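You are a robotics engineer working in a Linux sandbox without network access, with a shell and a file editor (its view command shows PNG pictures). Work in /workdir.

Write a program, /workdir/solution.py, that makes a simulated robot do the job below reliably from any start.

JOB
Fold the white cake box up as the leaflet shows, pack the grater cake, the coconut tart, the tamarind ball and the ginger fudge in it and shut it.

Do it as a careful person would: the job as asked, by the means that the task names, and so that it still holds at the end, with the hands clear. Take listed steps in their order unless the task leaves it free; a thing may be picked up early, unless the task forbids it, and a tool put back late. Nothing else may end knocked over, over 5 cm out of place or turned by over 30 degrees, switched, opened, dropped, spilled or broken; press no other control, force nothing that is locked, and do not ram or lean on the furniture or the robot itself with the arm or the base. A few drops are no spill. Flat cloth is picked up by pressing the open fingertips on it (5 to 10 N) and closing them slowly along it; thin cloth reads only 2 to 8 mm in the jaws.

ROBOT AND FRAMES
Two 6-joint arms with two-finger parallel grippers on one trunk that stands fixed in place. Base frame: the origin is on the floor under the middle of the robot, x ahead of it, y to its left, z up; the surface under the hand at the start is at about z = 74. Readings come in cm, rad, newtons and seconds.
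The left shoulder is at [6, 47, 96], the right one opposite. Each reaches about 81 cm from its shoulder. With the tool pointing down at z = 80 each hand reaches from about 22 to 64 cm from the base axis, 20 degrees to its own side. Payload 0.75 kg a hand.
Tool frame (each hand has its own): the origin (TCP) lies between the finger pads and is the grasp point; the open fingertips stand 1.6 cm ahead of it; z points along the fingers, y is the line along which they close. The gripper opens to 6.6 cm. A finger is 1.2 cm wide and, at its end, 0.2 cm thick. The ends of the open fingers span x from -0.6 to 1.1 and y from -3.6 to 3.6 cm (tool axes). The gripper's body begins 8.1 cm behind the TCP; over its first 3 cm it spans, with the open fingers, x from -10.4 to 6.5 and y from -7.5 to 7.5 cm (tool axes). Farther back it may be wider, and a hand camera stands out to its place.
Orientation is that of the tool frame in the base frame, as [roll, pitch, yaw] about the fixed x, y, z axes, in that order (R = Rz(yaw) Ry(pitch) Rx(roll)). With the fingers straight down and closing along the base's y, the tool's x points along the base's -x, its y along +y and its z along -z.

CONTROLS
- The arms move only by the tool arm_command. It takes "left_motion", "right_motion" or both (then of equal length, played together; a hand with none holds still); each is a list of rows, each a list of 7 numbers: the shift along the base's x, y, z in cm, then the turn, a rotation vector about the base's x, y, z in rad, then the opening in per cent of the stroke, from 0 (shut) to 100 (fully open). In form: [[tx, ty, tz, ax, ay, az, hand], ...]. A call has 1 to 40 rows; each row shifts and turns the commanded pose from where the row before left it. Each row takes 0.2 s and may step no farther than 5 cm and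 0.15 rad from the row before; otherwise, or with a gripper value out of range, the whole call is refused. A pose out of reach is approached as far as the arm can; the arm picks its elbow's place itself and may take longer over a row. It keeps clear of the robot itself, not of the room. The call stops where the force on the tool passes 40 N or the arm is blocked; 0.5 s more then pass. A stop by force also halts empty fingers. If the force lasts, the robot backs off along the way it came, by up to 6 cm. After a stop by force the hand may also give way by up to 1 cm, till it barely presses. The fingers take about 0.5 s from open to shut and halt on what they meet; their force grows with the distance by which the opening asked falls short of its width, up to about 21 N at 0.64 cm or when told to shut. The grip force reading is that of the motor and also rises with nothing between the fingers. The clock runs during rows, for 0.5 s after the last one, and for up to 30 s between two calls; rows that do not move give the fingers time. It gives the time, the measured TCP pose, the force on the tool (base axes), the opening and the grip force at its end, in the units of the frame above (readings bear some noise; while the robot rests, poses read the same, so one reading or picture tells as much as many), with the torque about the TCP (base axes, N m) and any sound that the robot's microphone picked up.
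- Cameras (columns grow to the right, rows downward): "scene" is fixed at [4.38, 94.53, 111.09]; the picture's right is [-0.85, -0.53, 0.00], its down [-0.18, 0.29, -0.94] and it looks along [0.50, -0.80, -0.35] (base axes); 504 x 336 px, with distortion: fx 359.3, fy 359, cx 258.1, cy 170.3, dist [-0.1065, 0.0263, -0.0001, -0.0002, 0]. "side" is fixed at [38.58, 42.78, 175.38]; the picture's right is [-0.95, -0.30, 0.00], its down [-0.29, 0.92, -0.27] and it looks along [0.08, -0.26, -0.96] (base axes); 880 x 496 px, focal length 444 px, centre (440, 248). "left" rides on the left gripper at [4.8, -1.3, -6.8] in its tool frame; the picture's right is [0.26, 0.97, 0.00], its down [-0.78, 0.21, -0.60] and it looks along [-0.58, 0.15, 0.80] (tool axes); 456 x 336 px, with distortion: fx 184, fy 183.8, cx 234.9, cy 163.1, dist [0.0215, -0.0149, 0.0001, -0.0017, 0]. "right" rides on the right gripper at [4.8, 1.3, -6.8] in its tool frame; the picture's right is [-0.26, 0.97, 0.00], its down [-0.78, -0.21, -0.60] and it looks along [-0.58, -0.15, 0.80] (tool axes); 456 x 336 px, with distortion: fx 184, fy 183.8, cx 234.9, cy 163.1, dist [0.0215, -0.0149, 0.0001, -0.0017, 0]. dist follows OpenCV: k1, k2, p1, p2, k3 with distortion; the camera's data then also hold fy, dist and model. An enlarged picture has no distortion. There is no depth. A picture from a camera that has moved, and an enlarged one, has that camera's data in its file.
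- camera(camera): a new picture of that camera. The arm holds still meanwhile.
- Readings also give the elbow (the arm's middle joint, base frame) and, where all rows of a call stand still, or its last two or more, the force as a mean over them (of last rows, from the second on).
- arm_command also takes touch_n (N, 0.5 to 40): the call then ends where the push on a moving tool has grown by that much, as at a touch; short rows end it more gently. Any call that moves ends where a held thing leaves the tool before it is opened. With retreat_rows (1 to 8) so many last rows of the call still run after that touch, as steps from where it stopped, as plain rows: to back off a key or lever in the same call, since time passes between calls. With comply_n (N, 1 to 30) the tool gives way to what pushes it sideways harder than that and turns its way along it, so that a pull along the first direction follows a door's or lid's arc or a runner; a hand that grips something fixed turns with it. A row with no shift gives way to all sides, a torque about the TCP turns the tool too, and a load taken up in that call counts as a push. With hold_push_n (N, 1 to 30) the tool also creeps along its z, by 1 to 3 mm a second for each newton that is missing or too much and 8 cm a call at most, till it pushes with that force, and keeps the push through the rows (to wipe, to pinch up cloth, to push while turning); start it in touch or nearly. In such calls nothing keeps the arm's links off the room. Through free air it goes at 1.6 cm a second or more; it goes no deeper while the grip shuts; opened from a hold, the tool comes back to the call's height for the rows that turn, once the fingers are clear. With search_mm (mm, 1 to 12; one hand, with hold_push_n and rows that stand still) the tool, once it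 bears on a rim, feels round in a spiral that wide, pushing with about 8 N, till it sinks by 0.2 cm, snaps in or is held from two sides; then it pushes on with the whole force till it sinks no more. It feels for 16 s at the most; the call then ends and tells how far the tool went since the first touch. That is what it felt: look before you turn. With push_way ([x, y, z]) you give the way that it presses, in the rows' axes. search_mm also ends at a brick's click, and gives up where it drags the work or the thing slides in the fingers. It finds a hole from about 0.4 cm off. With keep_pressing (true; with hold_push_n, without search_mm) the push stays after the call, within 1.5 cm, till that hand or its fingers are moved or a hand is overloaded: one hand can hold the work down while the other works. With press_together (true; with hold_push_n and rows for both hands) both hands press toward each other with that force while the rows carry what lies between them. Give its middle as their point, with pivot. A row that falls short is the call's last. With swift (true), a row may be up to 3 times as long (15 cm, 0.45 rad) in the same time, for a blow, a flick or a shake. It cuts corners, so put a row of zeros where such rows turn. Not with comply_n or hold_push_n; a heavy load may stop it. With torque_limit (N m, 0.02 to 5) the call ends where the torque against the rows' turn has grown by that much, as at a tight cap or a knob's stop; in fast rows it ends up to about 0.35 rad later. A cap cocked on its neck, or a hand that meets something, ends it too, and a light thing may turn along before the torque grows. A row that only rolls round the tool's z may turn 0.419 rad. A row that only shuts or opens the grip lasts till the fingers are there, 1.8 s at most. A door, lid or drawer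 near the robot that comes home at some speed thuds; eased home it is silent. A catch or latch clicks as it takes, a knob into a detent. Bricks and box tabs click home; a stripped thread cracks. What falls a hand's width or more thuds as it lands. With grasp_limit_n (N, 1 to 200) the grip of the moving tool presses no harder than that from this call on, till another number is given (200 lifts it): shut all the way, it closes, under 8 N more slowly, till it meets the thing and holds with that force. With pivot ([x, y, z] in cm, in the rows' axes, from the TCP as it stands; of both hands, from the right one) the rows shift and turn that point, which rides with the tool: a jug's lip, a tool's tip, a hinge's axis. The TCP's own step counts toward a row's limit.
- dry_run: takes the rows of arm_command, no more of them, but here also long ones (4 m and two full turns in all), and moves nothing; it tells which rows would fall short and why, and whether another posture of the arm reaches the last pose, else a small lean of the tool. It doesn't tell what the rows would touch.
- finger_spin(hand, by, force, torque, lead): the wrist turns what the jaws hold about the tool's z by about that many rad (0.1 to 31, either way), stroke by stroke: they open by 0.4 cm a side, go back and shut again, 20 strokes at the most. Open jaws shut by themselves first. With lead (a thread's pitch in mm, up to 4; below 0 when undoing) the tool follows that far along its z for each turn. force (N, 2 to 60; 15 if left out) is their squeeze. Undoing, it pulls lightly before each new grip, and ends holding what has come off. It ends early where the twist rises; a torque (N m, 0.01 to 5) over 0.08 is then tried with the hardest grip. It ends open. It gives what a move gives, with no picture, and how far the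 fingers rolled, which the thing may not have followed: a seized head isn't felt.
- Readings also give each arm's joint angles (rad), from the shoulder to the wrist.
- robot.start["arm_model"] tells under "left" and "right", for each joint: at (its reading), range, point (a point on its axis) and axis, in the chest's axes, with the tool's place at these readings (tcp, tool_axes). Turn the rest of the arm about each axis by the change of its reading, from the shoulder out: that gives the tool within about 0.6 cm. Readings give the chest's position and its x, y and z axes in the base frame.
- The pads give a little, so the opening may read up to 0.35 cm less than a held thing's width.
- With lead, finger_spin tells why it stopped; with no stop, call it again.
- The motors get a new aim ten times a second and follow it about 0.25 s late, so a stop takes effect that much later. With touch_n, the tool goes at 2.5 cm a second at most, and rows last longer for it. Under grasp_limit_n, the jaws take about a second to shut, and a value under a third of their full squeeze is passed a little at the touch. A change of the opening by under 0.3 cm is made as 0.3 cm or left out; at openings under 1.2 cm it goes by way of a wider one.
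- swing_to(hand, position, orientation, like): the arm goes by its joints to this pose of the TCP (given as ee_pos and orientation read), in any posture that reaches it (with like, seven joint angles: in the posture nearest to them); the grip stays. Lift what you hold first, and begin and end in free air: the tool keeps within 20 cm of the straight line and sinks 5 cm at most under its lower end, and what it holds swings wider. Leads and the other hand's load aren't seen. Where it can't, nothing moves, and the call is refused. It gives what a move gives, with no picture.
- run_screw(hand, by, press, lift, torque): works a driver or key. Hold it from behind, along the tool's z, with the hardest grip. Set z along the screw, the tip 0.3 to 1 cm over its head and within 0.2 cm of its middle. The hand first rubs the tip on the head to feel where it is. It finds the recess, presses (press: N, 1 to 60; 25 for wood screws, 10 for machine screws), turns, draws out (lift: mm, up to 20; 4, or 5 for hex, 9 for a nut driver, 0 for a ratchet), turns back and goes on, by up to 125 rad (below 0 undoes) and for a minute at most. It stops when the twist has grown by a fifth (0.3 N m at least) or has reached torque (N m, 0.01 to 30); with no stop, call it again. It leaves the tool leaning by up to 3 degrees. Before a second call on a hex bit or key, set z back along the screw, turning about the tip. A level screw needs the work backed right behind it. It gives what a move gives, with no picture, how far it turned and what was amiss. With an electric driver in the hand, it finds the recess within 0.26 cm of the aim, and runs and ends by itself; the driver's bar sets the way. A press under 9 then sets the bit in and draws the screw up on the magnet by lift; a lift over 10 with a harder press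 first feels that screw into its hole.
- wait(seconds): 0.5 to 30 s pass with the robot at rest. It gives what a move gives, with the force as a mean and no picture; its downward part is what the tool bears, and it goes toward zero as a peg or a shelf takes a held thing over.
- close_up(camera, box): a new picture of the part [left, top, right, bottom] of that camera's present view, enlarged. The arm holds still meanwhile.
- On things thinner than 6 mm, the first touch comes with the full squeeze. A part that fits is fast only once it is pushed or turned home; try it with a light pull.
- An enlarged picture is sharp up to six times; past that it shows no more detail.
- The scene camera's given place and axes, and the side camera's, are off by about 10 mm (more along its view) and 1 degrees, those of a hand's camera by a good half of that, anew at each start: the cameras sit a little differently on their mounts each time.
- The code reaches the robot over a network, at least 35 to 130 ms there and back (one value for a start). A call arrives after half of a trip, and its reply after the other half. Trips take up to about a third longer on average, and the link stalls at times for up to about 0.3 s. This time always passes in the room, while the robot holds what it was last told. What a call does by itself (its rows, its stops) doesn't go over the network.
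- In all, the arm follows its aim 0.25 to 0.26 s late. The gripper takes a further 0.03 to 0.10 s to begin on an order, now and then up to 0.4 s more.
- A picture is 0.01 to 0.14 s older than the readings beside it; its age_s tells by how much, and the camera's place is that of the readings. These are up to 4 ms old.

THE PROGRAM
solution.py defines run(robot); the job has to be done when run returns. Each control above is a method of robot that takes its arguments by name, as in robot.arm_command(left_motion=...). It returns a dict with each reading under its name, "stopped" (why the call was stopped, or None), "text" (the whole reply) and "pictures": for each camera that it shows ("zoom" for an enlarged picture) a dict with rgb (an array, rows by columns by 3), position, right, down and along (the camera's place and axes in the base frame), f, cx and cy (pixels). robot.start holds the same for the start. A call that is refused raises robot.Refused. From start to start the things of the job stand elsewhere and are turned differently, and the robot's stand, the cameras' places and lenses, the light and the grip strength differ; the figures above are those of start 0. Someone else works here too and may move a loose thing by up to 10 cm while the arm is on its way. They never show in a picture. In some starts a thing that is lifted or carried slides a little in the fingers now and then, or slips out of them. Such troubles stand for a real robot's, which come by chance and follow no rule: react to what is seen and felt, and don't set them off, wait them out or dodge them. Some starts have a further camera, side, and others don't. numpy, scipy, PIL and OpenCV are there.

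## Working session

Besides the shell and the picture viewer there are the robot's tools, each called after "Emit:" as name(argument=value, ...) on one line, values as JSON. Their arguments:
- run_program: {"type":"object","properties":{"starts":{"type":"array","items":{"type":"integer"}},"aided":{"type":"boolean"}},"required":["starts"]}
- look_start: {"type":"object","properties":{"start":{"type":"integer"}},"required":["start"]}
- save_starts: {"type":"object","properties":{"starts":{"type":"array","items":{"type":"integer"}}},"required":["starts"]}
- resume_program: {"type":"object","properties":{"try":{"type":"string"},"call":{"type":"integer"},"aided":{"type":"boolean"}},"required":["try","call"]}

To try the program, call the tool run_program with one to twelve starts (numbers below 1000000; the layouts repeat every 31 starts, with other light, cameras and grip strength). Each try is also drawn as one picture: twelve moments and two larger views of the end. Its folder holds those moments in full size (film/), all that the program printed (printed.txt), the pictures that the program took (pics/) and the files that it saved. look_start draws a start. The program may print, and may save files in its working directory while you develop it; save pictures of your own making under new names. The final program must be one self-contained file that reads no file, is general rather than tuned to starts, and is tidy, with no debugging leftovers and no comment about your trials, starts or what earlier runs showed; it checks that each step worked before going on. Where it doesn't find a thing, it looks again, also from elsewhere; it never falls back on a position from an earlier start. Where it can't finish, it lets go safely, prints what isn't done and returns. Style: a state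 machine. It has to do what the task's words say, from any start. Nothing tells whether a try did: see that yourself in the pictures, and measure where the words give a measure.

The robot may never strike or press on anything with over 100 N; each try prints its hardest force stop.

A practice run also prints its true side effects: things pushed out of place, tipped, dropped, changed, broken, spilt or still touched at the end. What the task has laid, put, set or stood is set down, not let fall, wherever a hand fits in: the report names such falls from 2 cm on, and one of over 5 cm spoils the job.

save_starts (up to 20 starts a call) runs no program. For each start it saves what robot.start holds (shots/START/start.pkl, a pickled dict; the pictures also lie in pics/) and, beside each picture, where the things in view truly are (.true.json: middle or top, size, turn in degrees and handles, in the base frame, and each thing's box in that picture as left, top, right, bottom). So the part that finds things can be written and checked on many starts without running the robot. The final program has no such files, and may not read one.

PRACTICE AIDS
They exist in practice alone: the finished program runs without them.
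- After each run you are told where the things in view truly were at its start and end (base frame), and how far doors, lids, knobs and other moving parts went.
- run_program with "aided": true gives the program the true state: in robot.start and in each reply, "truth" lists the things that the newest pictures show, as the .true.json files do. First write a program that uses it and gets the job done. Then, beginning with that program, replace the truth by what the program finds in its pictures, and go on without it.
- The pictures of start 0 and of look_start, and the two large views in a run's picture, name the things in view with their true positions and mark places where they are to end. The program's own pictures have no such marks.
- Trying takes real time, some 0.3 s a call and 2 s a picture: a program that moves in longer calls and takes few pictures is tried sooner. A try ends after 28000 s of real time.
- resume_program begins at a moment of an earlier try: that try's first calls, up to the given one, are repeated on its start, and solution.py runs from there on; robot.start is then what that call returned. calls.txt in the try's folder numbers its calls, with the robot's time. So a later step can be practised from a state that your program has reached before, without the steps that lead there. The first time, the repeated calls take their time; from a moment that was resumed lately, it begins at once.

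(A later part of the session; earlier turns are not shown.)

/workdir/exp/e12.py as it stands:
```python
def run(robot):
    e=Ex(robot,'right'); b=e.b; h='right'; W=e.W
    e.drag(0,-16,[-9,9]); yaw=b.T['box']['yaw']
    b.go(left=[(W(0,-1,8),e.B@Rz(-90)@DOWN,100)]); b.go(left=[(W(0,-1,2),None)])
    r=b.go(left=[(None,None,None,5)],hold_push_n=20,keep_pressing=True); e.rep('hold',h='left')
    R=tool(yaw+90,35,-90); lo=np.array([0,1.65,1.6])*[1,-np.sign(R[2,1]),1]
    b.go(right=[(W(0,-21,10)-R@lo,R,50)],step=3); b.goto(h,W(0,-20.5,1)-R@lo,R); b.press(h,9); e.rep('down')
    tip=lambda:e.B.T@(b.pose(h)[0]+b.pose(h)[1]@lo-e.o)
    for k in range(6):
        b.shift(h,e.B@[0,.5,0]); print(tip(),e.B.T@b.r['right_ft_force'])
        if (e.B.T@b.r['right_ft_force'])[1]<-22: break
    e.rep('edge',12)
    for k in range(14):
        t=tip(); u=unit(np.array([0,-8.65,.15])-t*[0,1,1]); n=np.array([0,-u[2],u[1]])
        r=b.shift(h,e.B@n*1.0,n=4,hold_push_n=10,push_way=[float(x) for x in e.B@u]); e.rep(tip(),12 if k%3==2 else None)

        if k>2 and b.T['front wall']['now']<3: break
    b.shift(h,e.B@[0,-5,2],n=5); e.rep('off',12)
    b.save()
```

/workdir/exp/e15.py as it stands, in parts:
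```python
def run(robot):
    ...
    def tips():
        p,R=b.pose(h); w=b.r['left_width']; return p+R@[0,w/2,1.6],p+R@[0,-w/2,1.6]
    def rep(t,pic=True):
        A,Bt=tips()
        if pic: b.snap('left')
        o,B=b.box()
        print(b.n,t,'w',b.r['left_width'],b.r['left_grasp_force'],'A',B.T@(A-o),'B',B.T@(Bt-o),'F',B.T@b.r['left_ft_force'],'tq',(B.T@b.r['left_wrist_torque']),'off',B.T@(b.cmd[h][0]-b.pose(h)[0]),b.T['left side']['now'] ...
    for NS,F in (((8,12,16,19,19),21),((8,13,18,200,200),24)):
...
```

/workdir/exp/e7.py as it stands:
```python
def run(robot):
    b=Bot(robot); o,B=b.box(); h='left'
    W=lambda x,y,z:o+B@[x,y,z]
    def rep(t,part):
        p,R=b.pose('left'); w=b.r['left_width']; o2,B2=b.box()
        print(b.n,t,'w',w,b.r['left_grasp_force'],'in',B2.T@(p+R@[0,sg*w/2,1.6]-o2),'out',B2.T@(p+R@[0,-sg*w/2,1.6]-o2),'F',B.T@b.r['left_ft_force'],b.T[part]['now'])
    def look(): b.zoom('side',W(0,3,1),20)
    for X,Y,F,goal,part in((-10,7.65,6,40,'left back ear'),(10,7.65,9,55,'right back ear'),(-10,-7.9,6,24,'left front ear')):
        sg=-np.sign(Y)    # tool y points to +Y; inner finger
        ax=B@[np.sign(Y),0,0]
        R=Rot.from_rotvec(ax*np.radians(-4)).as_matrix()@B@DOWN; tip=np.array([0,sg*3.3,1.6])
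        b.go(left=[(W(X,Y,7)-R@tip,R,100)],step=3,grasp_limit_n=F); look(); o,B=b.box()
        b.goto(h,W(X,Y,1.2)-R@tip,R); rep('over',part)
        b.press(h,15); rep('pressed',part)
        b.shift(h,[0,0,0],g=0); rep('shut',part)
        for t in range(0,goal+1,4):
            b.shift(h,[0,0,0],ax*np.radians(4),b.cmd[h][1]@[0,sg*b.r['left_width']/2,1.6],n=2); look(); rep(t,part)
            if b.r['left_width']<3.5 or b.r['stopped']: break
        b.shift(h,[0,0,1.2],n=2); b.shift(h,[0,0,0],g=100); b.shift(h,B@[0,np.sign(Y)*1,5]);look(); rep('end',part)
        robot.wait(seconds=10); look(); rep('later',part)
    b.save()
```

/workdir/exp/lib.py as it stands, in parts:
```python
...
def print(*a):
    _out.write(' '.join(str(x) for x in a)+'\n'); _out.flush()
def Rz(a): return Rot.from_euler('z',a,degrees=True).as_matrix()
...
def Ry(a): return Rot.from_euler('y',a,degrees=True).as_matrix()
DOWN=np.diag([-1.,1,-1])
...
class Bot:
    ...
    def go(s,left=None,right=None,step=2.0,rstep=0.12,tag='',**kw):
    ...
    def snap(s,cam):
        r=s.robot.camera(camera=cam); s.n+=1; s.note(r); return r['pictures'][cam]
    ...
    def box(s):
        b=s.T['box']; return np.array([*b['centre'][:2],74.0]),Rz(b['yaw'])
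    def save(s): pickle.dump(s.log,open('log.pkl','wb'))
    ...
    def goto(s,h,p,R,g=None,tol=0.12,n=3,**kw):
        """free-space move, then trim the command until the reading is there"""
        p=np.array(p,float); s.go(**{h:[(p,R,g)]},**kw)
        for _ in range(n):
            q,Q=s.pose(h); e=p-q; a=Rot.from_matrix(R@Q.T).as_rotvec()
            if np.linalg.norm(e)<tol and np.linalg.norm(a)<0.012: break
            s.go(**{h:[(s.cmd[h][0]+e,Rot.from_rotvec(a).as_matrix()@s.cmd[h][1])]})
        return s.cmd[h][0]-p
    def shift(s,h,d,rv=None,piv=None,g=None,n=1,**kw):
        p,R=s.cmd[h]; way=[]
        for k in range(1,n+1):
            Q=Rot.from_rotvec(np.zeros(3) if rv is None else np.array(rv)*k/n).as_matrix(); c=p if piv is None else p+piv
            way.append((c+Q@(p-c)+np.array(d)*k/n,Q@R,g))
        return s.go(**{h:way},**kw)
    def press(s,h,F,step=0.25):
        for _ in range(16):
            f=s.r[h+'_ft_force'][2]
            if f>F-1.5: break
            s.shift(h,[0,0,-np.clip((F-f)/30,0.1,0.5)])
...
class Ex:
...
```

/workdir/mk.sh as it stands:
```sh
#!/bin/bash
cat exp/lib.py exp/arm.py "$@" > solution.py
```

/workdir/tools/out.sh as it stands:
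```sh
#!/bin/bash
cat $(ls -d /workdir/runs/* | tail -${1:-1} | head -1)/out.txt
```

```bash
cd /workdir; tools/out.sh
```

```text
3 over t 2.9 w 6.6 p [-10.4  -0.1   8.2] F [1.5, -2.9, 4.2] [41.0, 19.8, 74.1] 17.0 0 {}
12 pressed w 6.56 0.1 A [-6.8   0.31  0.38] B [-13.35   0.27  -0.01] F [-3.64  8.96 19.9 ] tq [ 0.61 -0.42  0.2 ] off [-0.08 -0.16 -1.33] 0.1 [41.1, 19.6, 74.1]
14 shut w 6.26 6.0 A [-6.89  0.28  0.39] B [-13.14   0.23   0.  ] F [-1.68 10.24 19.3 ] tq [ 0.18 -0.36  0.17] off [-0.23 -0.1  -1.34] 0.0 [41.2, 19.6, 74.1]
16 0 w 6.22 8.1 A [-6.89  0.3   0.38] B [-13.1    0.25   0.18] F [-4.25 15.52 19.9 ] tq [ 0.01 -0.86  0.11] off [-0.25 -0.12 -1.36] 2.2 [41.2, 19.6, 74.1]
18 1 w 6.22 12.4 A [-6.87  0.33  0.35] B [-13.09   0.28   0.35] F [-6.04 16.49 19.5 ] tq [ 0.04 -0.86  0.16] off [-0.26 -0.15 -1.35] 4.8 [41.2, 19.6, 74.1]
20 2 w 6.19 16.0 A [-6.84  0.44  0.31] B [-13.02   0.38   0.58] F [-4.16 13.09 21.5 ] tq [ 0.12 -0.99  0.25] off [-0.29 -0.17 -1.37] 8.0 [41.2, 19.5, 74.1]
21  left t 20.5 p [31.37 16.68 76.04] err [-0.11 -0.11  1.25] rerr [-0.63 -0.99  0.17] F [-0.9, -1.1, 2.2] w 5.1 0.2 stopped in row 2 (left hand): the force on the tool passed its limit at 40 N (the readings are from after the stop); the commanded pose is now the measured one
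22 3 w 5.1 0.2 A [-7.95  0.22  0.31] B [-13.05   0.23   0.58] F [-1.18 -0.79  2.2 ] tq [-0.07 -0.13  0.08] off [0. 0. 0.] 0.6 [41.4, 19.5, 74.1]
25 end t 23.1 w 6.6 p [-11.    0.9   5.9] F [-1.8, 1.5, -6.5] [41.8, 19.7, 74.1] 18.0 0 {}
27 over t 24.1 w 6.6 p [-10.1   0.5   6.5] F [5.5, -5.8, -4.7] [41.8, 19.7, 74.1] 18.0 0 {}
35 pressed w 6.53 0.1 A [-6.74 -0.01  0.38] B [-13.26  -0.07   0.02] F [-3.31  6.65 22.9 ] tq [ 0.69 -0.52  0.29] off [-0.39  0.37 -1.51] 0.6 [41.9, 19.6, 74.1]
37 shut w 6.32 5.4 A [-6.81 -0.11  0.37] B [-13.12  -0.18  -0.01] F [-2.66  4.75 23.6 ] tq [ 0.58 -0.52  0.28] off [-0.52  0.49 -1.49] 0.3 [42.0, 19.6, 74.1]
39 0 w 6.32 8.0 A [-6.81 -0.05  0.37] B [-13.12  -0.11   0.17] F [-4.98 10.24 21.4 ] tq [ 0.01 -0.92  0.18] off [-0.51  0.42 -1.47] 2.7 [42.0, 19.6, 74.1]
41 1 w 6.29 11.9 A [-6.8  -0.04  0.35] B [-13.09  -0.1    0.36] F [-5.02 12.04 19.6 ] tq [-0.02 -0.84  0.18] off [-0.52  0.4  -1.51] 5.1 [42.0, 19.6, 74.1]
43 2 w 6.26 16.0 A [-6.78  0.01  0.31] B [-13.04  -0.04   0.57] F [-5.58 13.9  22.1 ] tq [ 0.05 -0.96  0.16] off [-0.57  0.35 -1.6 ] 8.0 [42.0, 19.6, 74.1]
44  left t 40.5 p [32.56 16.24 76.09] err [ 0.52 -0.52  1.59] rerr [-0.82 -3.21 -0.36] F [2.5, -5.3, 2.3] w 5.64 0.1 stopped in row 2 (left hand): the force on the tool passed its limit at 40 N (the readings are from after the stop); the commanded pose is now the measured one
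45 3 w 5.64 0.1 A [-7.18 -0.03  0.36] B [-12.82  -0.02   0.63] F [ 0.74 -5.81  2.3 ] tq [0.18 0.08 0.07] off [0. 0. 0.] 0.4 [42.0, 19.3, 74.1]
48 end t 43.1 w 6.6 p [-10.5   0.5   5.9] F [-3.1, 0.6, -7.4] [42.3, 19.5, 74.1] 18.0 0 {}
```

```bash
cd /workdir; cat > exp/e16.py <<'E'
def run(robot):
    e=Ex(robot,'left'); b=e.b; h='left'; W=e.W
    def tips():
        p,R=b.pose(h); w=b.r['left_width']; return p+R@[0,w/2,1.6],p+R@[0,-w/2,1.6]
    def P(d,edge,s,parts,N,F,rolls,hold,w0=6.6,gap=.35):
        """flap lies toward -x of the frame turned by d; its edge is at -edge"""
        A=e.B@Rz(d); o=e.o
        def pose(z,tilt):
            R=A@Ry(tilt)@Rz(-90)@DOWN
            return (o+A@[-edge-gap+w0,s,z]-R@[0,w0/2,1.6],R,w0/6.6*100)
        def rep(t,pic=True):
            a,bt=tips()
            if pic: b.snap('left')
            o,B=b.box(); A=B@Rz(d)
            print(b.n,t,'t',b.r['time_s'],'w',b.r['left_width'],b.r['left_grasp_force'],'A',A.T@(a-o),'B',A.T@(bt-o),'F',A.T@b.r['left_ft_force'],'tq %.2f'%(A.T@b.r['left_wrist_torque'])[1],[b.T[p]['now'] for p in parts])
        b.go(left=[pose(5,-4)],step=3,grasp_limit_n=min(N,7)); p,R,g=pose(1.2,-4); b.goto(h,p,R)
        b.press(h,F); rep('pressed',0)
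        b.go(left=[(None,None,0,1),(None,None,0,4)]); rep('shut',0)
        for k,r in enumerate(rolls):
            f=b.r['left_ft_force']; b.shift(h,[0,0,np.clip((f[2]-F)/40,-.2,.2)],A@[0,np.radians(r),0],tips()[0]-b.pose(h)[0],n=2,grasp_limit_n=N); rep(k)
            if b.r['left_grasp_force']<2.5 or b.r['stopped']: break
        else:
            for k in range(hold): b.r=robot.wait(seconds=30); rep('held')
        b.go(left=[(None,None,100,2)]); b.shift(h,[0,0,4]); e.rep('end'); print([b.T[p]['now'] for p in parts])
    P(0,13.05,0,['left side'],10.5,16,[2,2,2,2],3)
    P(0,13.05,0,['left side'],10.5,16,[2,2,2,2,2,2,3,3,4,4,4,4],0)
    P(90,18.87,0,['inner wall','wall top','front wall'],10.5,16,[2,3,3,3,3,2],3)
    P(90,18.87,0,['inner wall','wall top','front wall'],10.5,16,[2,3,3,3,3,3,3,3,4,4,4,4],0)
    P(-90,13.92,-10.2,['left back ear'],5,13,[2,3,3,3,3,3,3,3,4,4,4,4],0,gap=.25)
    b.save()
E
./mk.sh exp/e16.py
```

```text
(no output)
```

Emit:
run_program(starts=[0], aided=true)

```text
start 0: the program ran to its end; ended at 238 s after 161 calls; force stops 0; side effects: none; picture: runs/028_start0/film.png
truly, at the start (base frame, cm): white cake box middle [41.0, 19.8, 74.1], turned 17.0 degrees; grater cake middle [45.0, -8.2, 75.5], turned -69.0 degrees; white cake box inside top [41.0, 19.9, 74.3], turned 17.0 degrees; coconut tart middle [47.3, -15.9, 75.4], turned -73.0 degrees; tamarind ball middle [53.0, -5.7, 75.7], turned -73.0 degrees; ginger fudge middle [55.4, -13.4, 75.4], turned 7.0 degrees; white cake box left side middle [30.9, 16.7, 74.1], turned to 0.0 degrees (shut 90.0, open 0.0); white cake box left front ear middle [34.1, 5.9, 74.1], turned to -0.0 degrees (shut 90.0, open 0.0); white cake box front wall middle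 [44.2, 9.1, 74.1], turned to -0.0 degrees (shut 90.0, open 0.0); white cake box wall top middle [45.0, 6.4, 74.1], turned to -0.0 degrees (shut 90.0, open 0.0); white cake box left back ear middle [27.7, 27.3, 74.1], turned to 0.0 degrees (shut 90.0, open 0.0); cooling tray middle [50.2, -10.8, 74.6], turned -73.0 degrees; white cake box inner wall middle [45.8, 3.8, 74.1], turned to 0.0 degrees (shut 90.0, open 0.0); white cake box back wall middle [37.9, 30.4, 74.1], turned to -0.0 degrees (shut 90.0, open 0.0); white cake box right side middle [51.2, 22.8, 74.1], turned to 0.0 degrees (shut 90.0, open 0.0); white cake box right front ear middle [54.4, 12.0, 74.1], turned to -0.0 degrees (shut 90.0, open 0.0)
truly, at the end (base frame, cm): white cake box middle [40.3, 21.5, 74.1], turned 18.0 degrees; grater cake middle [45.0, -8.2, 75.5], turned -69.0 degrees; white cake box inside top [40.3, 21.7, 74.3], turned 18.0 degrees; coconut tart middle [47.3, -15.9, 75.4], turned -73.0 degrees; tamarind ball middle [53.0, -5.7, 75.7], turned -73.0 degrees; ginger fudge middle [55.4, -13.4, 75.4], turned 7.0 degrees; white cake box left side middle [30.2, 18.3, 74.2], turned to 0.4 degrees (shut 90.0, open 0.0); white cake box back wall middle [36.9, 32.1, 74.1], turned to 0.0 degrees (shut 90.0, open 0.0); white cake box left back ear middle [26.8, 28.8, 74.2], turned to 0.5 degrees (shut 90.0, open 0.0); white cake box front wall middle [43.7, 10.9, 74.2], turned to 0.2 degrees (shut 90.0, open 0.0); white cake box right side middle [50.4, 24.8, 74.2], turned to 0.3 degrees (shut 90.0, open 0.0); white cake box left front ear middle [33.7, 7.6, 74.2], turned to 0.2 degrees (shut 90.0, open 0.0); white cake box right back ear middle [47.0, 35.3, 74.2], turned to 0.5 degrees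 (shut 90.0, open 0.0); white cake box wall top middle [44.6, 8.3, 74.2], turned to 0.1 degrees (shut 90.0, open 0.0); white cake box lid middle [33.6, 42.2, 74.1], turned to -0.0 degrees (shut 90.0, open 0.0); white cake box left lid wing middle [24.4, 39.6, 74.2], turned to 0.1 degrees (shut 90.0, open 0.0)
truly, parts that move: white cake box left side turns from 90 (shut) to 0 (open) degrees: 0 at the start, 0 to 13.9 on the way, 0.4 at the end; white cake box left front ear turns from 90 (shut) to 0 (open) degrees: -0 at the start, -0 to 0.4 on the way, 0.2 at the end; white cake box front wall turns from 90 (shut) to 0 (open) degrees: -0 at the start, -0.2 to 0.4 on the way, 0.2 at the end; white cake box wall top turns from 90 (shut) to 0 (open) degrees: -0 at the start, -0.8 to 6.5 on the way, 0.1 at the end; white cake box left back ear turns from 90 (shut) to 0 (open) degrees: 0 at the start, 0 to 0.5 on the way, 0.5 at the end; white cake box inner wall turns from 90 (shut) to 0 (open) degrees: 0 at the start, 0 to 18.1 on the way, 3.7 at the end; white cake box back wall turns from 90 (shut) to 0 (open) degrees: -0 at the start, -0 to 0.2 on the way, 0 at the end; white cake box right side turns from 90 (shut) to 0 (open) degrees: 0 at the start, 0 to 0.3 on the way, 0.3 at the end
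```

```bash
cd /workdir; tools/out.sh
```

```text
9 pressed t 8.6 w 6.6 0.0 A [-6.91  0.13  0.41] B [-13.49   0.12  -0.08] F [-1.46  2.75 14.8 ] tq 0.63 [0.0]
10 shut t 15.1 w 6.02 5.5 A [-7.1   0.18  0.39] B [-13.1    0.2   -0.06] F [-1.71  3.97 15.5 ] tq -0.01 [0.0]
12 0 t 16.0 w 5.98 9.8 A [-7.09  0.24  0.37] B [-13.07   0.27   0.12] F [-3.81  9.43 16.8 ] tq -0.76 [2.4]
14 1 t 17.1 w 5.98 9.9 A [-7.08  0.27  0.35] B [-13.06   0.29   0.29] F [-4.1   9.51 15.5 ] tq -0.74 [4.9]
16 2 t 18.1 w 5.98 9.3 A [-7.07  0.32  0.33] B [-13.05   0.33   0.51] F [-5.67 12.92 12.4 ] tq -0.61 [7.6]
18 3 t 19.1 w 5.95 9.0 A [-7.08  0.35  0.31] B [-13.02   0.36   0.66] F [-5.61 11.75 12.2 ] tq -0.67 [9.5]
19 held t 49.8 w 5.85 10.6 A [-7.14  0.23  0.33] B [-12.97   0.22   0.72] F [-1.26  2.37 12.6 ] tq -0.34 [9.5]
20 held t 80.4 w 5.78 8.6 A [-7.28  0.2   0.32] B [-13.05   0.21   0.71] F [-1.55  2.46 12.6 ] tq -0.41 [9.3]
21 held t 111.0 w 5.75 9.3 A [-7.32  0.1   0.32] B [-13.06   0.12   0.69] F [-1.55  1.1  13.4 ] tq -0.39 [9.1]
24 end t 118.0 w 6.6 p [-10.6   0.7   4.2] F [2.1, -4.0, -6.0] [41.2, 19.6, 74.1] 17.0 0 {}
[0.1]
33 pressed t 125.2 w 6.6 0.1 A [-6.79 -0.11  0.45] B [-13.37  -0.1   -0.06] F [-1.87  5.17 16.  ] tq 0.64 [0.1]
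34 shut t 131.6 w 5.81 5.9 A [-7.31 -0.16  0.38] B [-13.11  -0.13  -0.05] F [-3.93  6.64 14.6 ] tq -0.08 [0.1]
36 0 t 132.6 w 5.78 9.3 A [-7.32 -0.12  0.38] B [-13.09  -0.08   0.09] F [-6.06 10.64 17.5 ] tq -0.68 [2.0]
38 1 t 133.6 w 5.78 9.5 A [-7.31 -0.08  0.37] B [-13.09  -0.05   0.28] F [-4.07  9.61 14.8 ] tq -0.66 [4.5]
40 2 t 134.6 w 5.75 9.9 A [-7.3  -0.03  0.34] B [-13.05   0.     0.47] F [-7.24 11.21 11.8 ] tq -0.63 [7.0]
42 3 t 135.6 w 5.75 9.3 A [-7.27  0.11  0.3 ] B [-13.01   0.22   0.61] F [-6.3 13.3 14.7] tq -0.67 [9.2]
44 4 t 136.7 w 5.75 8.8 A [-7.23  0.13  0.3 ] B [-12.95   0.23   0.82] F [-6.61 12.66 14.7 ] tq -0.73 [11.8]
46 5 t 138.2 w 5.71 10.2 A [-7.31  0.17  0.26] B [-12.97   0.25   0.96] F [-6.08 13.01 16.1 ] tq -0.76 [13.9]
48 6 t 139.8 w 2.99 0.0 A [-7.39  0.25  0.25] B [-10.34   0.24   0.78] F [-1.7   7.11  5.7 ] tq -0.02 [0.1]
51 end t 142.0 w 6.56 p [-10.3   0.8   4.2] F [-1.7, 1.4, -7.0] [41.3, 19.3, 74.1] 17.0 0 {}
[0.2]
60 left hand out of reach, approached as far as the arm can: row 1 (row 1: joint 2 at its end (1 is at the shoulder); short by 0.5 cm and 0.0 rad)
66 pressed t 156.4 w 6.6 0.6 A [-12.89   0.11   0.28] B [-19.49   0.07  -0.05] F [-14.55  -6.22  15.9 ] tq -0.98 [-0.0, 0.5, -0.1]
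67 shut t 162.9 w 6.29 5.9 A [-12.87   0.15   0.28] B [-19.15   0.11  -0.04] F [ 1.45  0.29 15.3 ] tq -0.74 [-0.0, 0.6, -0.1]
69 0 t 163.9 w 6.29 10.1 A [-12.85   0.14   0.26] B [-19.14   0.11   0.1 ] F [-12.92  -7.03  16.1 ] tq -1.08 [0.8, 1.5, -0.1]
71 1 t 164.9 w 6.26 9.2 A [-12.84   0.05   0.26] B [-19.1    0.03   0.46] F [-11.36  -5.    16.5 ] tq -1.01 [3.1, 3.6, -0.1]
73 2 t 165.9 w 6.26 8.8 A [-12.89   0.26   0.22] B [-19.13   0.35   0.77] F [-9.86 -4.47 15.1 ] tq -1.08 [5.0, 5.6, -0.1]
75 3 t 167.4 w 5.34 3.7 A [-13.78   0.35   0.28] B [-19.06   0.45   1.1 ] F [0.02 1.04 7.7 ] tq -0.16 [6.2, 6.4, -0.1]
77 4 t 168.8 w 2.86 0.9 A [-14.21   0.33   0.2 ] B [-17.01   0.37   0.76] F [-2.48 -1.82  6.9 ] tq -0.26 [0.5, 0.0, -0.1]
80 end t 171.2 w 6.6 p [ -0.6 -16.7   2.6] F [8.8, -10.0, -6.4] [40.9, 20.6, 74.2] 17.0 0 {}
[0.5, 0.7, -0.1]
88 pressed t 177.9 w 6.39 0.1 A [-12.87  -0.02   0.32] B [-19.25  -0.01  -0.09] F [-2.56 -1.52 14.7 ] tq -0.03 [0.1, 0.1, -0.1]
89 shut t 184.3 w 5.88 5.8 A [-13.21   0.05   0.3 ] B [-19.08   0.07  -0.06] F [ 5.82  2.61 13.  ] tq -0.17 [-0.0, 0.2, -0.0]
91 0 t 185.2 w 5.81 9.3 A [-13.24   0.06   0.26] B [-19.05   0.08   0.08] F [-15.45  -7.09  14.9 ] tq -0.93 [0.7, 1.5, -0.1]
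93 1 t 186.3 w 5.81 9.4 A [-13.26   0.07   0.25] B [-19.07   0.12   0.35] F [-11.69  -5.42  15.5 ] tq -0.92 [2.4, 3.1, -0.1]
95 2 t 187.3 w 5.78 8.4 A [-13.3   -0.01   0.24] B [-19.07   0.03   0.63] F [-8.82 -4.21 16.3 ] tq -1.03 [4.2, 4.8, -0.1]
97 3 t 188.9 w 4.9 8.5 A [-14.21   0.1    0.25] B [-19.07   0.12   0.94] F [-8.22 -1.57 11.1 ] tq -0.53 [7.0, 6.0, -0.1]
99 4 t 189.9 w 4.76 8.6 A [-14.33   0.12   0.21] B [-19.01   0.16   1.1 ] F [-13.2  -5.9  12.7] tq -0.72 [10.9, 4.7, -0.2]
101 5 t 191.0 w 4.76 9.2 A [-14.36   0.19   0.21] B [-18.99   0.23   1.32] F [-9.9  -3.98 14.4 ] tq -0.84 [13.3, 5.2, -0.2]
103 6 t 192.5 w 4.76 10.4 A [-14.23   0.21   0.21] B [-18.78   0.26   1.59] F [-8.69 -2.78 15.1 ] tq -0.87 [15.4, 6.5, -0.2]
105 7 t 193.5 w 4.73 10.2 A [-14.3    0.26   0.18] B [-18.76   0.31   1.76] F [-5.82 -1.25 15.6 ] tq -0.86 [18.1, 6.5, -0.2]
107 8 t 195.1 w 2.52 0.0 A [-14.6    0.63   0.19] B [-16.91   0.67   1.2 ] F [-3.79 -0.35  7.9 ] tq -0.25 [3.5, -0.8, -0.2]
110 end t 197.5 w 6.6 p [ -0.4 -16.4   3.3] F [9.6, -9.4, -6.1] [40.4, 22.1, 74.2] 17.0 0 {'inner wall': 4}
[3.7, 0.2, -0.1]
111 left hand out of reach, approached as far as the arm can: row 17 (row 17: joint 6 at its end (1 is at the shoulder); short by 0.9 cm and 0.105 rad)
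112 left hand out of reach, approached as far as the arm can: row 1 (row 1: joint 6 at its end (1 is at the shoulder); short by 0.6 cm and 0.07 rad)
113 left hand out of reach, approached as far as the arm can: row 1 (row 1: joint 6 at its end (1 is at the shoulder); short by 0.5 cm and 0.07 rad)
114 left hand out of reach, approached as far as the arm can: row 1 (row 1: joint 6 at its end (1 is at the shoulder); short by 0.6 cm and 0.07 rad)
115 left hand out of reach, approached as far as the arm can: row 1 (row 1: joint 6 at its end (1 is at the shoulder); short by 0.5 cm and 0.07 rad)
130 pressed t 216.2 w 6.6 0.1 A [-0.23 -8.75  0.45] B [-3.5  -3.02  0.36] F [-2.55 -2.88 14.7 ] tq 0.61 [0.3]
131 shut t 222.6 w 0.0 4.7 A [-3.38 -3.5   0.3 ] B [-3.38 -3.5   0.3 ] F [-7.23 -0.4   8.8 ] tq -0.25 [0.3]
133 0 t 223.6 w 0.0 5.4 A [-3.43 -3.54  0.3 ] B [-3.43 -3.54  0.3 ] F [-8.03 -2.67 11.7 ] tq -0.29 [0.3]
135 1 t 224.6 w 0.0 5.5 A [-3.44 -3.51  0.28] B [-3.44 -3.51  0.28] F [-8.39 -3.5  11.2 ] tq -0.20 [0.3]
137 2 t 225.6 w 0.0 5.0 A [-3.45 -3.49  0.28] B [-3.45 -3.49  0.28] F [-6.06 -4.42 10.4 ] tq -0.32 [0.3]
139 3 t 226.7 w 0.0 4.6 A [-3.49 -3.46  0.27] B [-3.49 -3.46  0.27] F [-6.33 -3.61 10.4 ] tq -0.29 [0.3]
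141 4 t 227.9 w 0.0 5.6 A [-3.5  -3.44  0.27] B [-3.5  -3.44  0.27] F [-6.15 -5.75 13.5 ] tq -0.22 [0.3]
143 5 t 228.9 w 0.0 4.9 A [-3.53 -3.43  0.27] B [-3.53 -3.43  0.27] F [-4.01 -6.62  9.8 ] tq -0.35 [0.3]
145 6 t 229.9 w 0.0 5.5 A [-3.55 -3.36  0.27] B [-3.55 -3.36  0.27] F [-3.74 -6.07 12.7 ] tq -0.28 [0.3]
147 7 t 231.0 w 0.0 4.8 A [-3.56 -3.32  0.27] B [-3.56 -3.32  0.27] F [-4.3  -7.57 13.4 ] tq -0.31 [0.3]
149 8 t 232.0 w 0.0 5.4 A [-3.59 -3.28  0.27] B [-3.59 -3.28  0.27] F [-4.21 -8.65 13.  ] tq -0.37 [0.3]
151 9 t 233.1 w 0.0 5.5 A [-3.63 -3.21  0.31] B [-3.63 -3.21  0.31] F [-5.48 -9.72 14.4 ] tq -0.39 [0.3]
153 10 t 234.1 w 0.0 4.8 A [-3.57 -3.14  0.34] B [-3.57 -3.14  0.34] F [-5.46 -8.27 15.5 ] tq -0.38 [0.3]
155 11 t 235.1 w 0.0 5.4 A [-3.67 -3.11  0.36] B [-3.67 -3.11  0.36] F [-4.22 -9.69 14.9 ] tq -0.37 [0.3]
158 end t 237.5 w 6.6 p [-4.6  3.6  4. ] F [4.1, -4.8, -5.9] [40.3, 21.5, 74.1] 18.0 0 {}
[0.5]
```

```bash
cd /workdir; grep -n "" runs/028_start0/calls.txt | sed -n '108,118p'; python3 - <<'E'
s=open('exp/e16.py').read()
a=s.index("    P(0,13.05,0,['left side'],10.5,16,[2,2,2,2],3)")
s=s[:a]+'''    P(90,18.87,0,['inner wall','wall top','front wall'],10.5,18,[2,3,3,3,3,3,3,3,4,4,4,4,4,4,4],0,gap=.3)
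    b.save()
'''
open('exp/e16.py','w').write(s)
E
./mk.sh exp/e16.py
```

```text
108:108 193.6 s camera
109:109 195.1 s arm_command
110:110 195.1 s camera
111:111 196.5 s arm_command
112:112 197.5 s arm_command
113:113 197.5 s close_up
114:114 201.5 s arm_command
115:115 202.2 s arm_command
116:116 203.1 s arm_command
117:117 204.1 s arm_command
118:118 204.8 s arm_command
```

```bash
cd /workdir && ls && ls runs | tail -8 && cat exp/lib.py && cat exp/arm.py && cat exp/e16.py
```

```text
exp
mk.sh
pics
runs
shots
solution.py
start0
tools
view
021_start0
022_start0
023_start0
024_start0
025_start0
026_start0
027_start0
028_start0
import numpy as np, pickle, os, time
from scipy.spatial.transform import Rotation as Rot
np.set_printoptions(precision=2,suppress=True,linewidth=200)
_out=open('out.txt','w')
def print(*a):
    _out.write(' '.join(str(x) for x in a)+'\n'); _out.flush()
def Rz(a): return Rot.from_euler('z',a,degrees=True).as_matrix()
def Rx(a): return Rot.from_euler('x',a,degrees=True).as_matrix()
def Ry(a): return Rot.from_euler('y',a,degrees=True).as_matrix()
DOWN=np.diag([-1.,1,-1])
def proj(c,P):
    q=np.asarray(P,float)-c['position']; z=q@c['along']; x=q@c['right']/z; y=q@c['down']/z
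    if 'dist' in c:
        k1,k2,p1,p2,k3=c['dist']; r=x*x+y*y; g=1+k1*r+k2*r*r+k3*r**3
        x,y=x*g+2*p1*x*y+p2*(r+2*x*x), y*g+p1*(r+2*y*y)+2*p2*x*y
    return np.stack([c['f']*x+c['cx'],c.get('fy',c['f'])*y+c['cy']],-1)
class Bot:
    def __init__(s,robot,state=None):
        s.robot=robot; s.r=robot.start; s.cams=dict(robot.start.get('pictures',{})); s.log=[]
        s.cmd={h:s.pose(h) for h in('left','right')}; s.grip={h:min(100,s.r[h+'_width']/6.6*100) for h in s.cmd}
        s.verbose=False; s.T={}; s.note(robot.start); s.n=0
    def note(s,r):
        for t in r.get('truth',[]): s.T[t['name'].replace('white cake box','box').replace('box ','')]=t
        s.seen=[t['name'].replace('white cake box','box').replace('box ','') for t in r.get('truth',[])]
        s.log.append({k:v for k,v in r.items() if k!='pictures'})
        for c,p in r.get('pictures',{}).items():
            if c!='zoom': s.cams[c]=p
    def pose(s,h): return np.array(s.r[h+'_ee_pos'],float),Rot.from_euler('xyz',s.r[h+'_orientation']).as_matrix()
    def rows(s,h,way,step=2.0,rstep=0.12):
        p,R=s.cmd[h]; g=s.grip[h]; out=[]
        for w in way:
            q=p if w[0] is None else np.array(w[0],float); Q=R if w[1] is None else w[1]; G=g if len(w)<3 or w[2] is None else w[2]
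            rv=Rot.from_matrix(Q@R.T).as_rotvec(); n=int(max(1,np.ceil(np.linalg.norm(q-p)/step),np.ceil(np.linalg.norm(rv)/rstep),w[3] if len(w)>3 else 1))
            for k in range(n): out.append([*((q-p)/n),*(rv/n),g+(G-g)*(k+1)/n])
            p,R,g=q,Q,G
        return out,(p,R),g
    def go(s,left=None,right=None,step=2.0,rstep=0.12,tag='',**kw):
        M={}
        for h,w in(('left',left),('right',right)):
            if w: M[h],s.cmd[h],s.grip[h]=s.rows(h,w,step,rstep)
        n=max(len(m) for m in M.values())
        for h,m in M.items(): m+= [[0]*6+[s.grip[h]]]*(n-len(m))
        for k in range(0,n,40):
            r=s.robot.arm_command(**{h+'_motion':[[float(x) for x in row] for row in m[k:k+40]] for h,m in M.items()},**kw); s.n+=1
            s.r=r; s.note(r)
            if r['stopped']: break
        for h in M:
            p,R=s.pose(h)
            if s.verbose or r['stopped']: print(s.n,tag,h,'t',r['time_s'],'p',p,'err',p-s.cmd[h][0],'rerr',np.degrees(Rot.from_matrix(R@s.cmd[h][1].T).as_rotvec()),'F',r[h+'_ft_force'],'w',r[h+'_width'],r[h+'_grasp_force'],r['stopped'] or '')
            short=[l for l in r['text'].split('\n') if l.startswith(h+' hand out of reach')]
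            if short: print(s.n,short[0])
            if r['stopped'] or short: s.cmd[h]=(p,R)
        return r
    def zoom(s,cam,P,rad):
        if cam not in s.cams: s.snap(cam)
        c=s.cams[cam]; u=proj(c,P); d=(np.array(P)-c['position'])@c['along']; k=rad*c['f']/d; H,W=c['rgb'].shape[:2]
        b=[u[0]-k*W/H,u[1]-k,u[0]+k*W/H,u[1]+k]
        b=[int(np.clip(b[0],0,W-9)),int(np.clip(b[1],0,H-9)),int(np.clip(b[2],8,W)),int(np.clip(b[3],8,H))]
        r=s.robot.close_up(camera=cam,box=b); s.n+=1; s.note(r); return r['pictures']['zoom']
    def snap(s,cam):
        r=s.robot.camera(camera=cam); s.n+=1; s.note(r); return r['pictures'][cam]
    def angles(s): return {n:s.T[n]['now'] for n in s.seen if 'now' in s.T[n] and abs(s.T[n]['now'])>0.4}
    def box(s):
        b=s.T['box']; return np.array([*b['centre'][:2],74.0]),Rz(b['yaw'])
    def save(s): pickle.dump(s.log,open('log.pkl','wb'))
    def dry(s,h,way):
        rows,_,_=s.rows(h,way,step=99,rstep=99)
        return s.robot.dry_run(**{h+'_motion':[[float(x) for x in r] for r in rows]})
    def goto(s,h,p,R,g=None,tol=0.12,n=3,**kw):
        """free-space move, then trim the command until the reading is there"""
        p=np.array(p,float); s.go(**{h:[(p,R,g)]},**kw)
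        for _ in range(n):
            q,Q=s.pose(h); e=p-q; a=Rot.from_matrix(R@Q.T).as_rotvec()
            if np.linalg.norm(e)<tol and np.linalg.norm(a)<0.012: break
            s.go(**{h:[(s.cmd[h][0]+e,Rot.from_rotvec(a).as_matrix()@s.cmd[h][1])]})
        return s.cmd[h][0]-p
    def shift(s,h,d,rv=None,piv=None,g=None,n=1,**kw):
        p,R=s.cmd[h]; way=[]
        for k in range(1,n+1):
            Q=Rot.from_rotvec(np.zeros(3) if rv is None else np.array(rv)*k/n).as_matrix(); c=p if piv is None else p+piv
            way.append((c+Q@(p-c)+np.array(d)*k/n,Q@R,g))
        return s.go(**{h:way},**kw)
    def press(s,h,F,step=0.25):
        for _ in range(16):
            f=s.r[h+'_ft_force'][2]
            if f>F-1.5: break
            s.shift(h,[0,0,-np.clip((F-f)/30,0.1,0.5)])
def tool(direction,tilt,roll=0):
    return Rz(direction)@Ry(-tilt)@Rz(roll)@DOWN
def rotv(v,deg): return Rot.from_rotvec(np.array(v,float)*np.radians(deg)).as_matrix()
def unit(v): v=np.array(v,float); return v/np.linalg.norm(v)
def frame(z,y):
    z=unit(z); y=unit(np.array(y,float)-z*(z@y)); return np.array([np.cross(y,z),y,z]).T
class Ex:
    def __init__(s,robot,h='left'):
        s.b=Bot(robot); s.h=h; s.b.snap('side'); s.o,s.B=s.b.box(); s.robot=robot
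    def W(s,*x): return s.o+s.B@np.array(x,float)
    def rep(s,t='',pic=None,h=None):
        b=s.b; h=h or s.h; b.zoom('side',s.W(0,5,2),24); A=b.angles(); p,R=b.pose(h); s.o,s.B=b.box(); T=b.T['box']
        print(b.n,t,'t',b.r['time_s'],'w',b.r[h+'_width'],'p',(s.B.T@(p-s.o)).round(1),'F',b.r[h+'_ft_force'],T['centre'],T['yaw'],T['tilt'],{k.replace('left ','L').replace('right ','R'):round(v) for k,v in A.items() if abs(v)>2.5})
        if pic: b.zoom('scene',s.W(0,0,4),pic)
    def turn(s,P,a,deg,d=(0,0,0),g=None,**kw):
        """turn the hand about the line through P along a (world), with a further shift d"""
        b=s.b; return b.shift(s.h,d,np.array(a)*np.radians(deg),np.array(P)-b.pose(s.h)[0],g=g,n=int(abs(deg)/5)+1,**kw)
    def grip(s,g,n=2): s.b.shift(s.h,[0,0,0],g=g,n=n)
    def back(s,d): s.b.shift(s.h,-d*s.b.cmd[s.h][1][:,2],n=int(abs(d)/2)+1)
    def drag(s,X,Y,d,F=10):
        b=s.b; W=s.W
        b.go(left=[(W(X,Y,7),DOWN,0)],step=3); b.go(left=[(W(X,Y,2),DOWN,0)]); b.press('left',F)
        b.shift('left',[*d,0],n=int(np.linalg.norm(d)/1)+1); b.shift('left',[0,0,6]); s.rep('drag',h='left')
    def place(s,c,yaw,tol=.6):
        A=Rz(yaw); pts=[(0,-16.5),(0,31.8)]
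        for k in range(6):
            err=[(np.r_[c,74]+A@[*p,0]-s.W(*p,0))[:2] for p in pts]
            w=[np.linalg.norm(err[0])/tol,abs(err[1]@A[:2,0])/3]; i=int(np.argmax(w))
            if w[i]<1: break
            b=s.b; X,Y=pts[i]; d=err[i]
            b.go(left=[(s.W(X,Y,7),DOWN,0)],step=3); b.go(left=[(s.W(X,Y,2),DOWN,0)]); b.press('left',10)
            goal=b.pose('left')[0][:2]+d
            for j in range(3):
                d=goal-b.pose('left')[0][:2]
                if np.linalg.norm(d)>.3: b.shift('left',[*d,0],n=int(np.linalg.norm(d)/1.5)+1)
            b.shift('left',[*(b.pose('left')[0]-b.cmd['left'][0])[:2]*.7,0]); b.shift('left',[0,0,6]); s.rep('drag',h='left')
class Kin:
    """closed form inverse kinematics from arm_model"""
    def __init__(s,model,chest):
        k=[0,1,3,4,5,6]
        s.at=np.array(model['at'])[k]; s.lo,s.hi=np.array(model['range'])[k].T
        s.ax=np.array([unit(a) for a in np.array(model['axis'])[k]])
        pt=np.array(model['point'])[k]+chest; s.S,E,Wc=pt[1],pt[2],pt[4]
        u,_,v=np.linalg.svd(np.array(model['tool_axes']).T); s.R0=u@v
        s.off=s.R0.T@(np.array(model['tcp'])+chest-Wc)
        s.l1,s.l2=np.linalg.norm(E-s.S),np.linalg.norm(Wc-E); s.ref=s.place(Wc)
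        s.F=frame(s.ax[3],s.ax[4])
    def place(s,Wc):
        d=Wc-s.S; n=np.linalg.norm(d)
        a=np.arccos(np.clip((s.l1**2+n*n-s.l2**2)/(2*s.l1*n),-1,1)); g=np.arccos(np.clip((s.l1**2+s.l2**2-n*n)/(2*s.l1*s.l2),-1,1))
        return np.array([np.arctan2(d[1],d[0])*s.ax[0,2],-np.arcsin(d[2]/n)-a,-g])
    def ik(s,p,R,near):
        Wc=p-R@s.off; d=s.place(Wc)-s.ref
        A=np.eye(3)
        for i in range(3): A=A@Rot.from_rotvec(s.ax[i]*d[i]).as_matrix()
        M=s.F.T@A.T@R@s.R0.T@Rot.from_rotvec(s.ax[4]*s.at[4]).as_matrix()@s.F
        a,b,c=np.arctan2(M[1,2],M[0,2]),np.arccos(np.clip(M[2,2],-1,1)),np.arctan2(M[2,1],-M[2,0])
        best=None
        for w in ((a,b,c),(a+np.pi,-b,c+np.pi)):
            q=np.r_[s.at[:3]+d,s.at[3]+w[0],w[1],s.at[5]+w[2]]
            for i in (3,5): q[i]+=2*np.pi*np.round((near[i]-q[i])/(2*np.pi))
            if best is None or np.abs(q-near).sum()<np.abs(best-near).sum(): best=q
        return best,s.l1+s.l2-np.linalg.norm(Wc-s.S)
    def track(s,q,p,R,way):
        """follow straight moves; gives the end joints and the least margin (rad)"""
        worst=9.
        for w in way:
            P,Q=w[0],w[1]; rv=Rot.from_matrix(Q@R.T).as_rotvec(); n=int(max(np.linalg.norm(P-p)/3,np.linalg.norm(rv)/.15))+1
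            for k in range(1,n+1):
                q,slack=s.ik(p+(P-p)*k/n,Rot.from_rotvec(rv*k/n).as_matrix()@R,q)
                worst=min(worst,(q-s.lo).min(),(s.hi-q).min(),slack/3,abs(q[4])+.05)
            p,R=P,Q
        return q,worst
FLIP=np.diag([-1.,-1,1])
def joints(b,h): return np.array(b.r[h+'_joint angles'])[[0,1,3,4,5,6]]
def run(robot):
    e=Ex(robot,'left'); b=e.b; h='left'; W=e.W
    def tips():
        p,R=b.pose(h); w=b.r['left_width']; return p+R@[0,w/2,1.6],p+R@[0,-w/2,1.6]
    def P(d,edge,s,parts,N,F,rolls,hold,w0=6.6,gap=.35):
        """flap lies toward -x of the frame turned by d; its edge is at -edge"""
        A=e.B@Rz(d); o=e.o
        def pose(z,tilt):
            R=A@Ry(tilt)@Rz(-90)@DOWN
            return (o+A@[-edge-gap+w0,s,z]-R@[0,w0/2,1.6],R,w0/6.6*100)
        def rep(t,pic=True):
            a,bt=tips()
            if pic: b.snap('left')
            o,B=b.box(); A=B@Rz(d)
            print(b.n,t,'t',b.r['time_s'],'w',b.r['left_width'],b.r['left_grasp_force'],'A',A.T@(a-o),'B',A.T@(bt-o),'F',A.T@b.r['left_ft_force'],'tq %.2f'%(A.T@b.r['left_wrist_torque'])[1],[b.T[p]['now'] for p in parts])
        b.go(left=[pose(5,-4)],step=3,grasp_limit_n=min(N,7)); p,R,g=pose(1.2,-4); b.goto(h,p,R)
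        b.press(h,F); rep('pressed',0)
        b.go(left=[(None,None,0,1),(None,None,0,4)]); rep('shut',0)
        for k,r in enumerate(rolls):
            f=b.r['left_ft_force']; b.shift(h,[0,0,np.clip((f[2]-F)/40,-.2,.2)],A@[0,np.radians(r),0],tips()[0]-b.pose(h)[0],n=2,grasp_limit_n=N); rep(k)
            if b.r['left_grasp_force']<2.5 or b.r['stopped']: break
        else:
            for k in range(hold): b.r=robot.wait(seconds=30); rep('held')
        b.go(left=[(None,None,100,2)]); b.shift(h,[0,0,4]); e.rep('end'); print([b.T[p]['now'] for p in parts])
    P(90,18.87,0,['inner wall','wall top','front wall'],10.5,18,[2,3,3,3,3,3,3,3,4,4,4,4,4,4,4],0,gap=.3)
    b.save()
```

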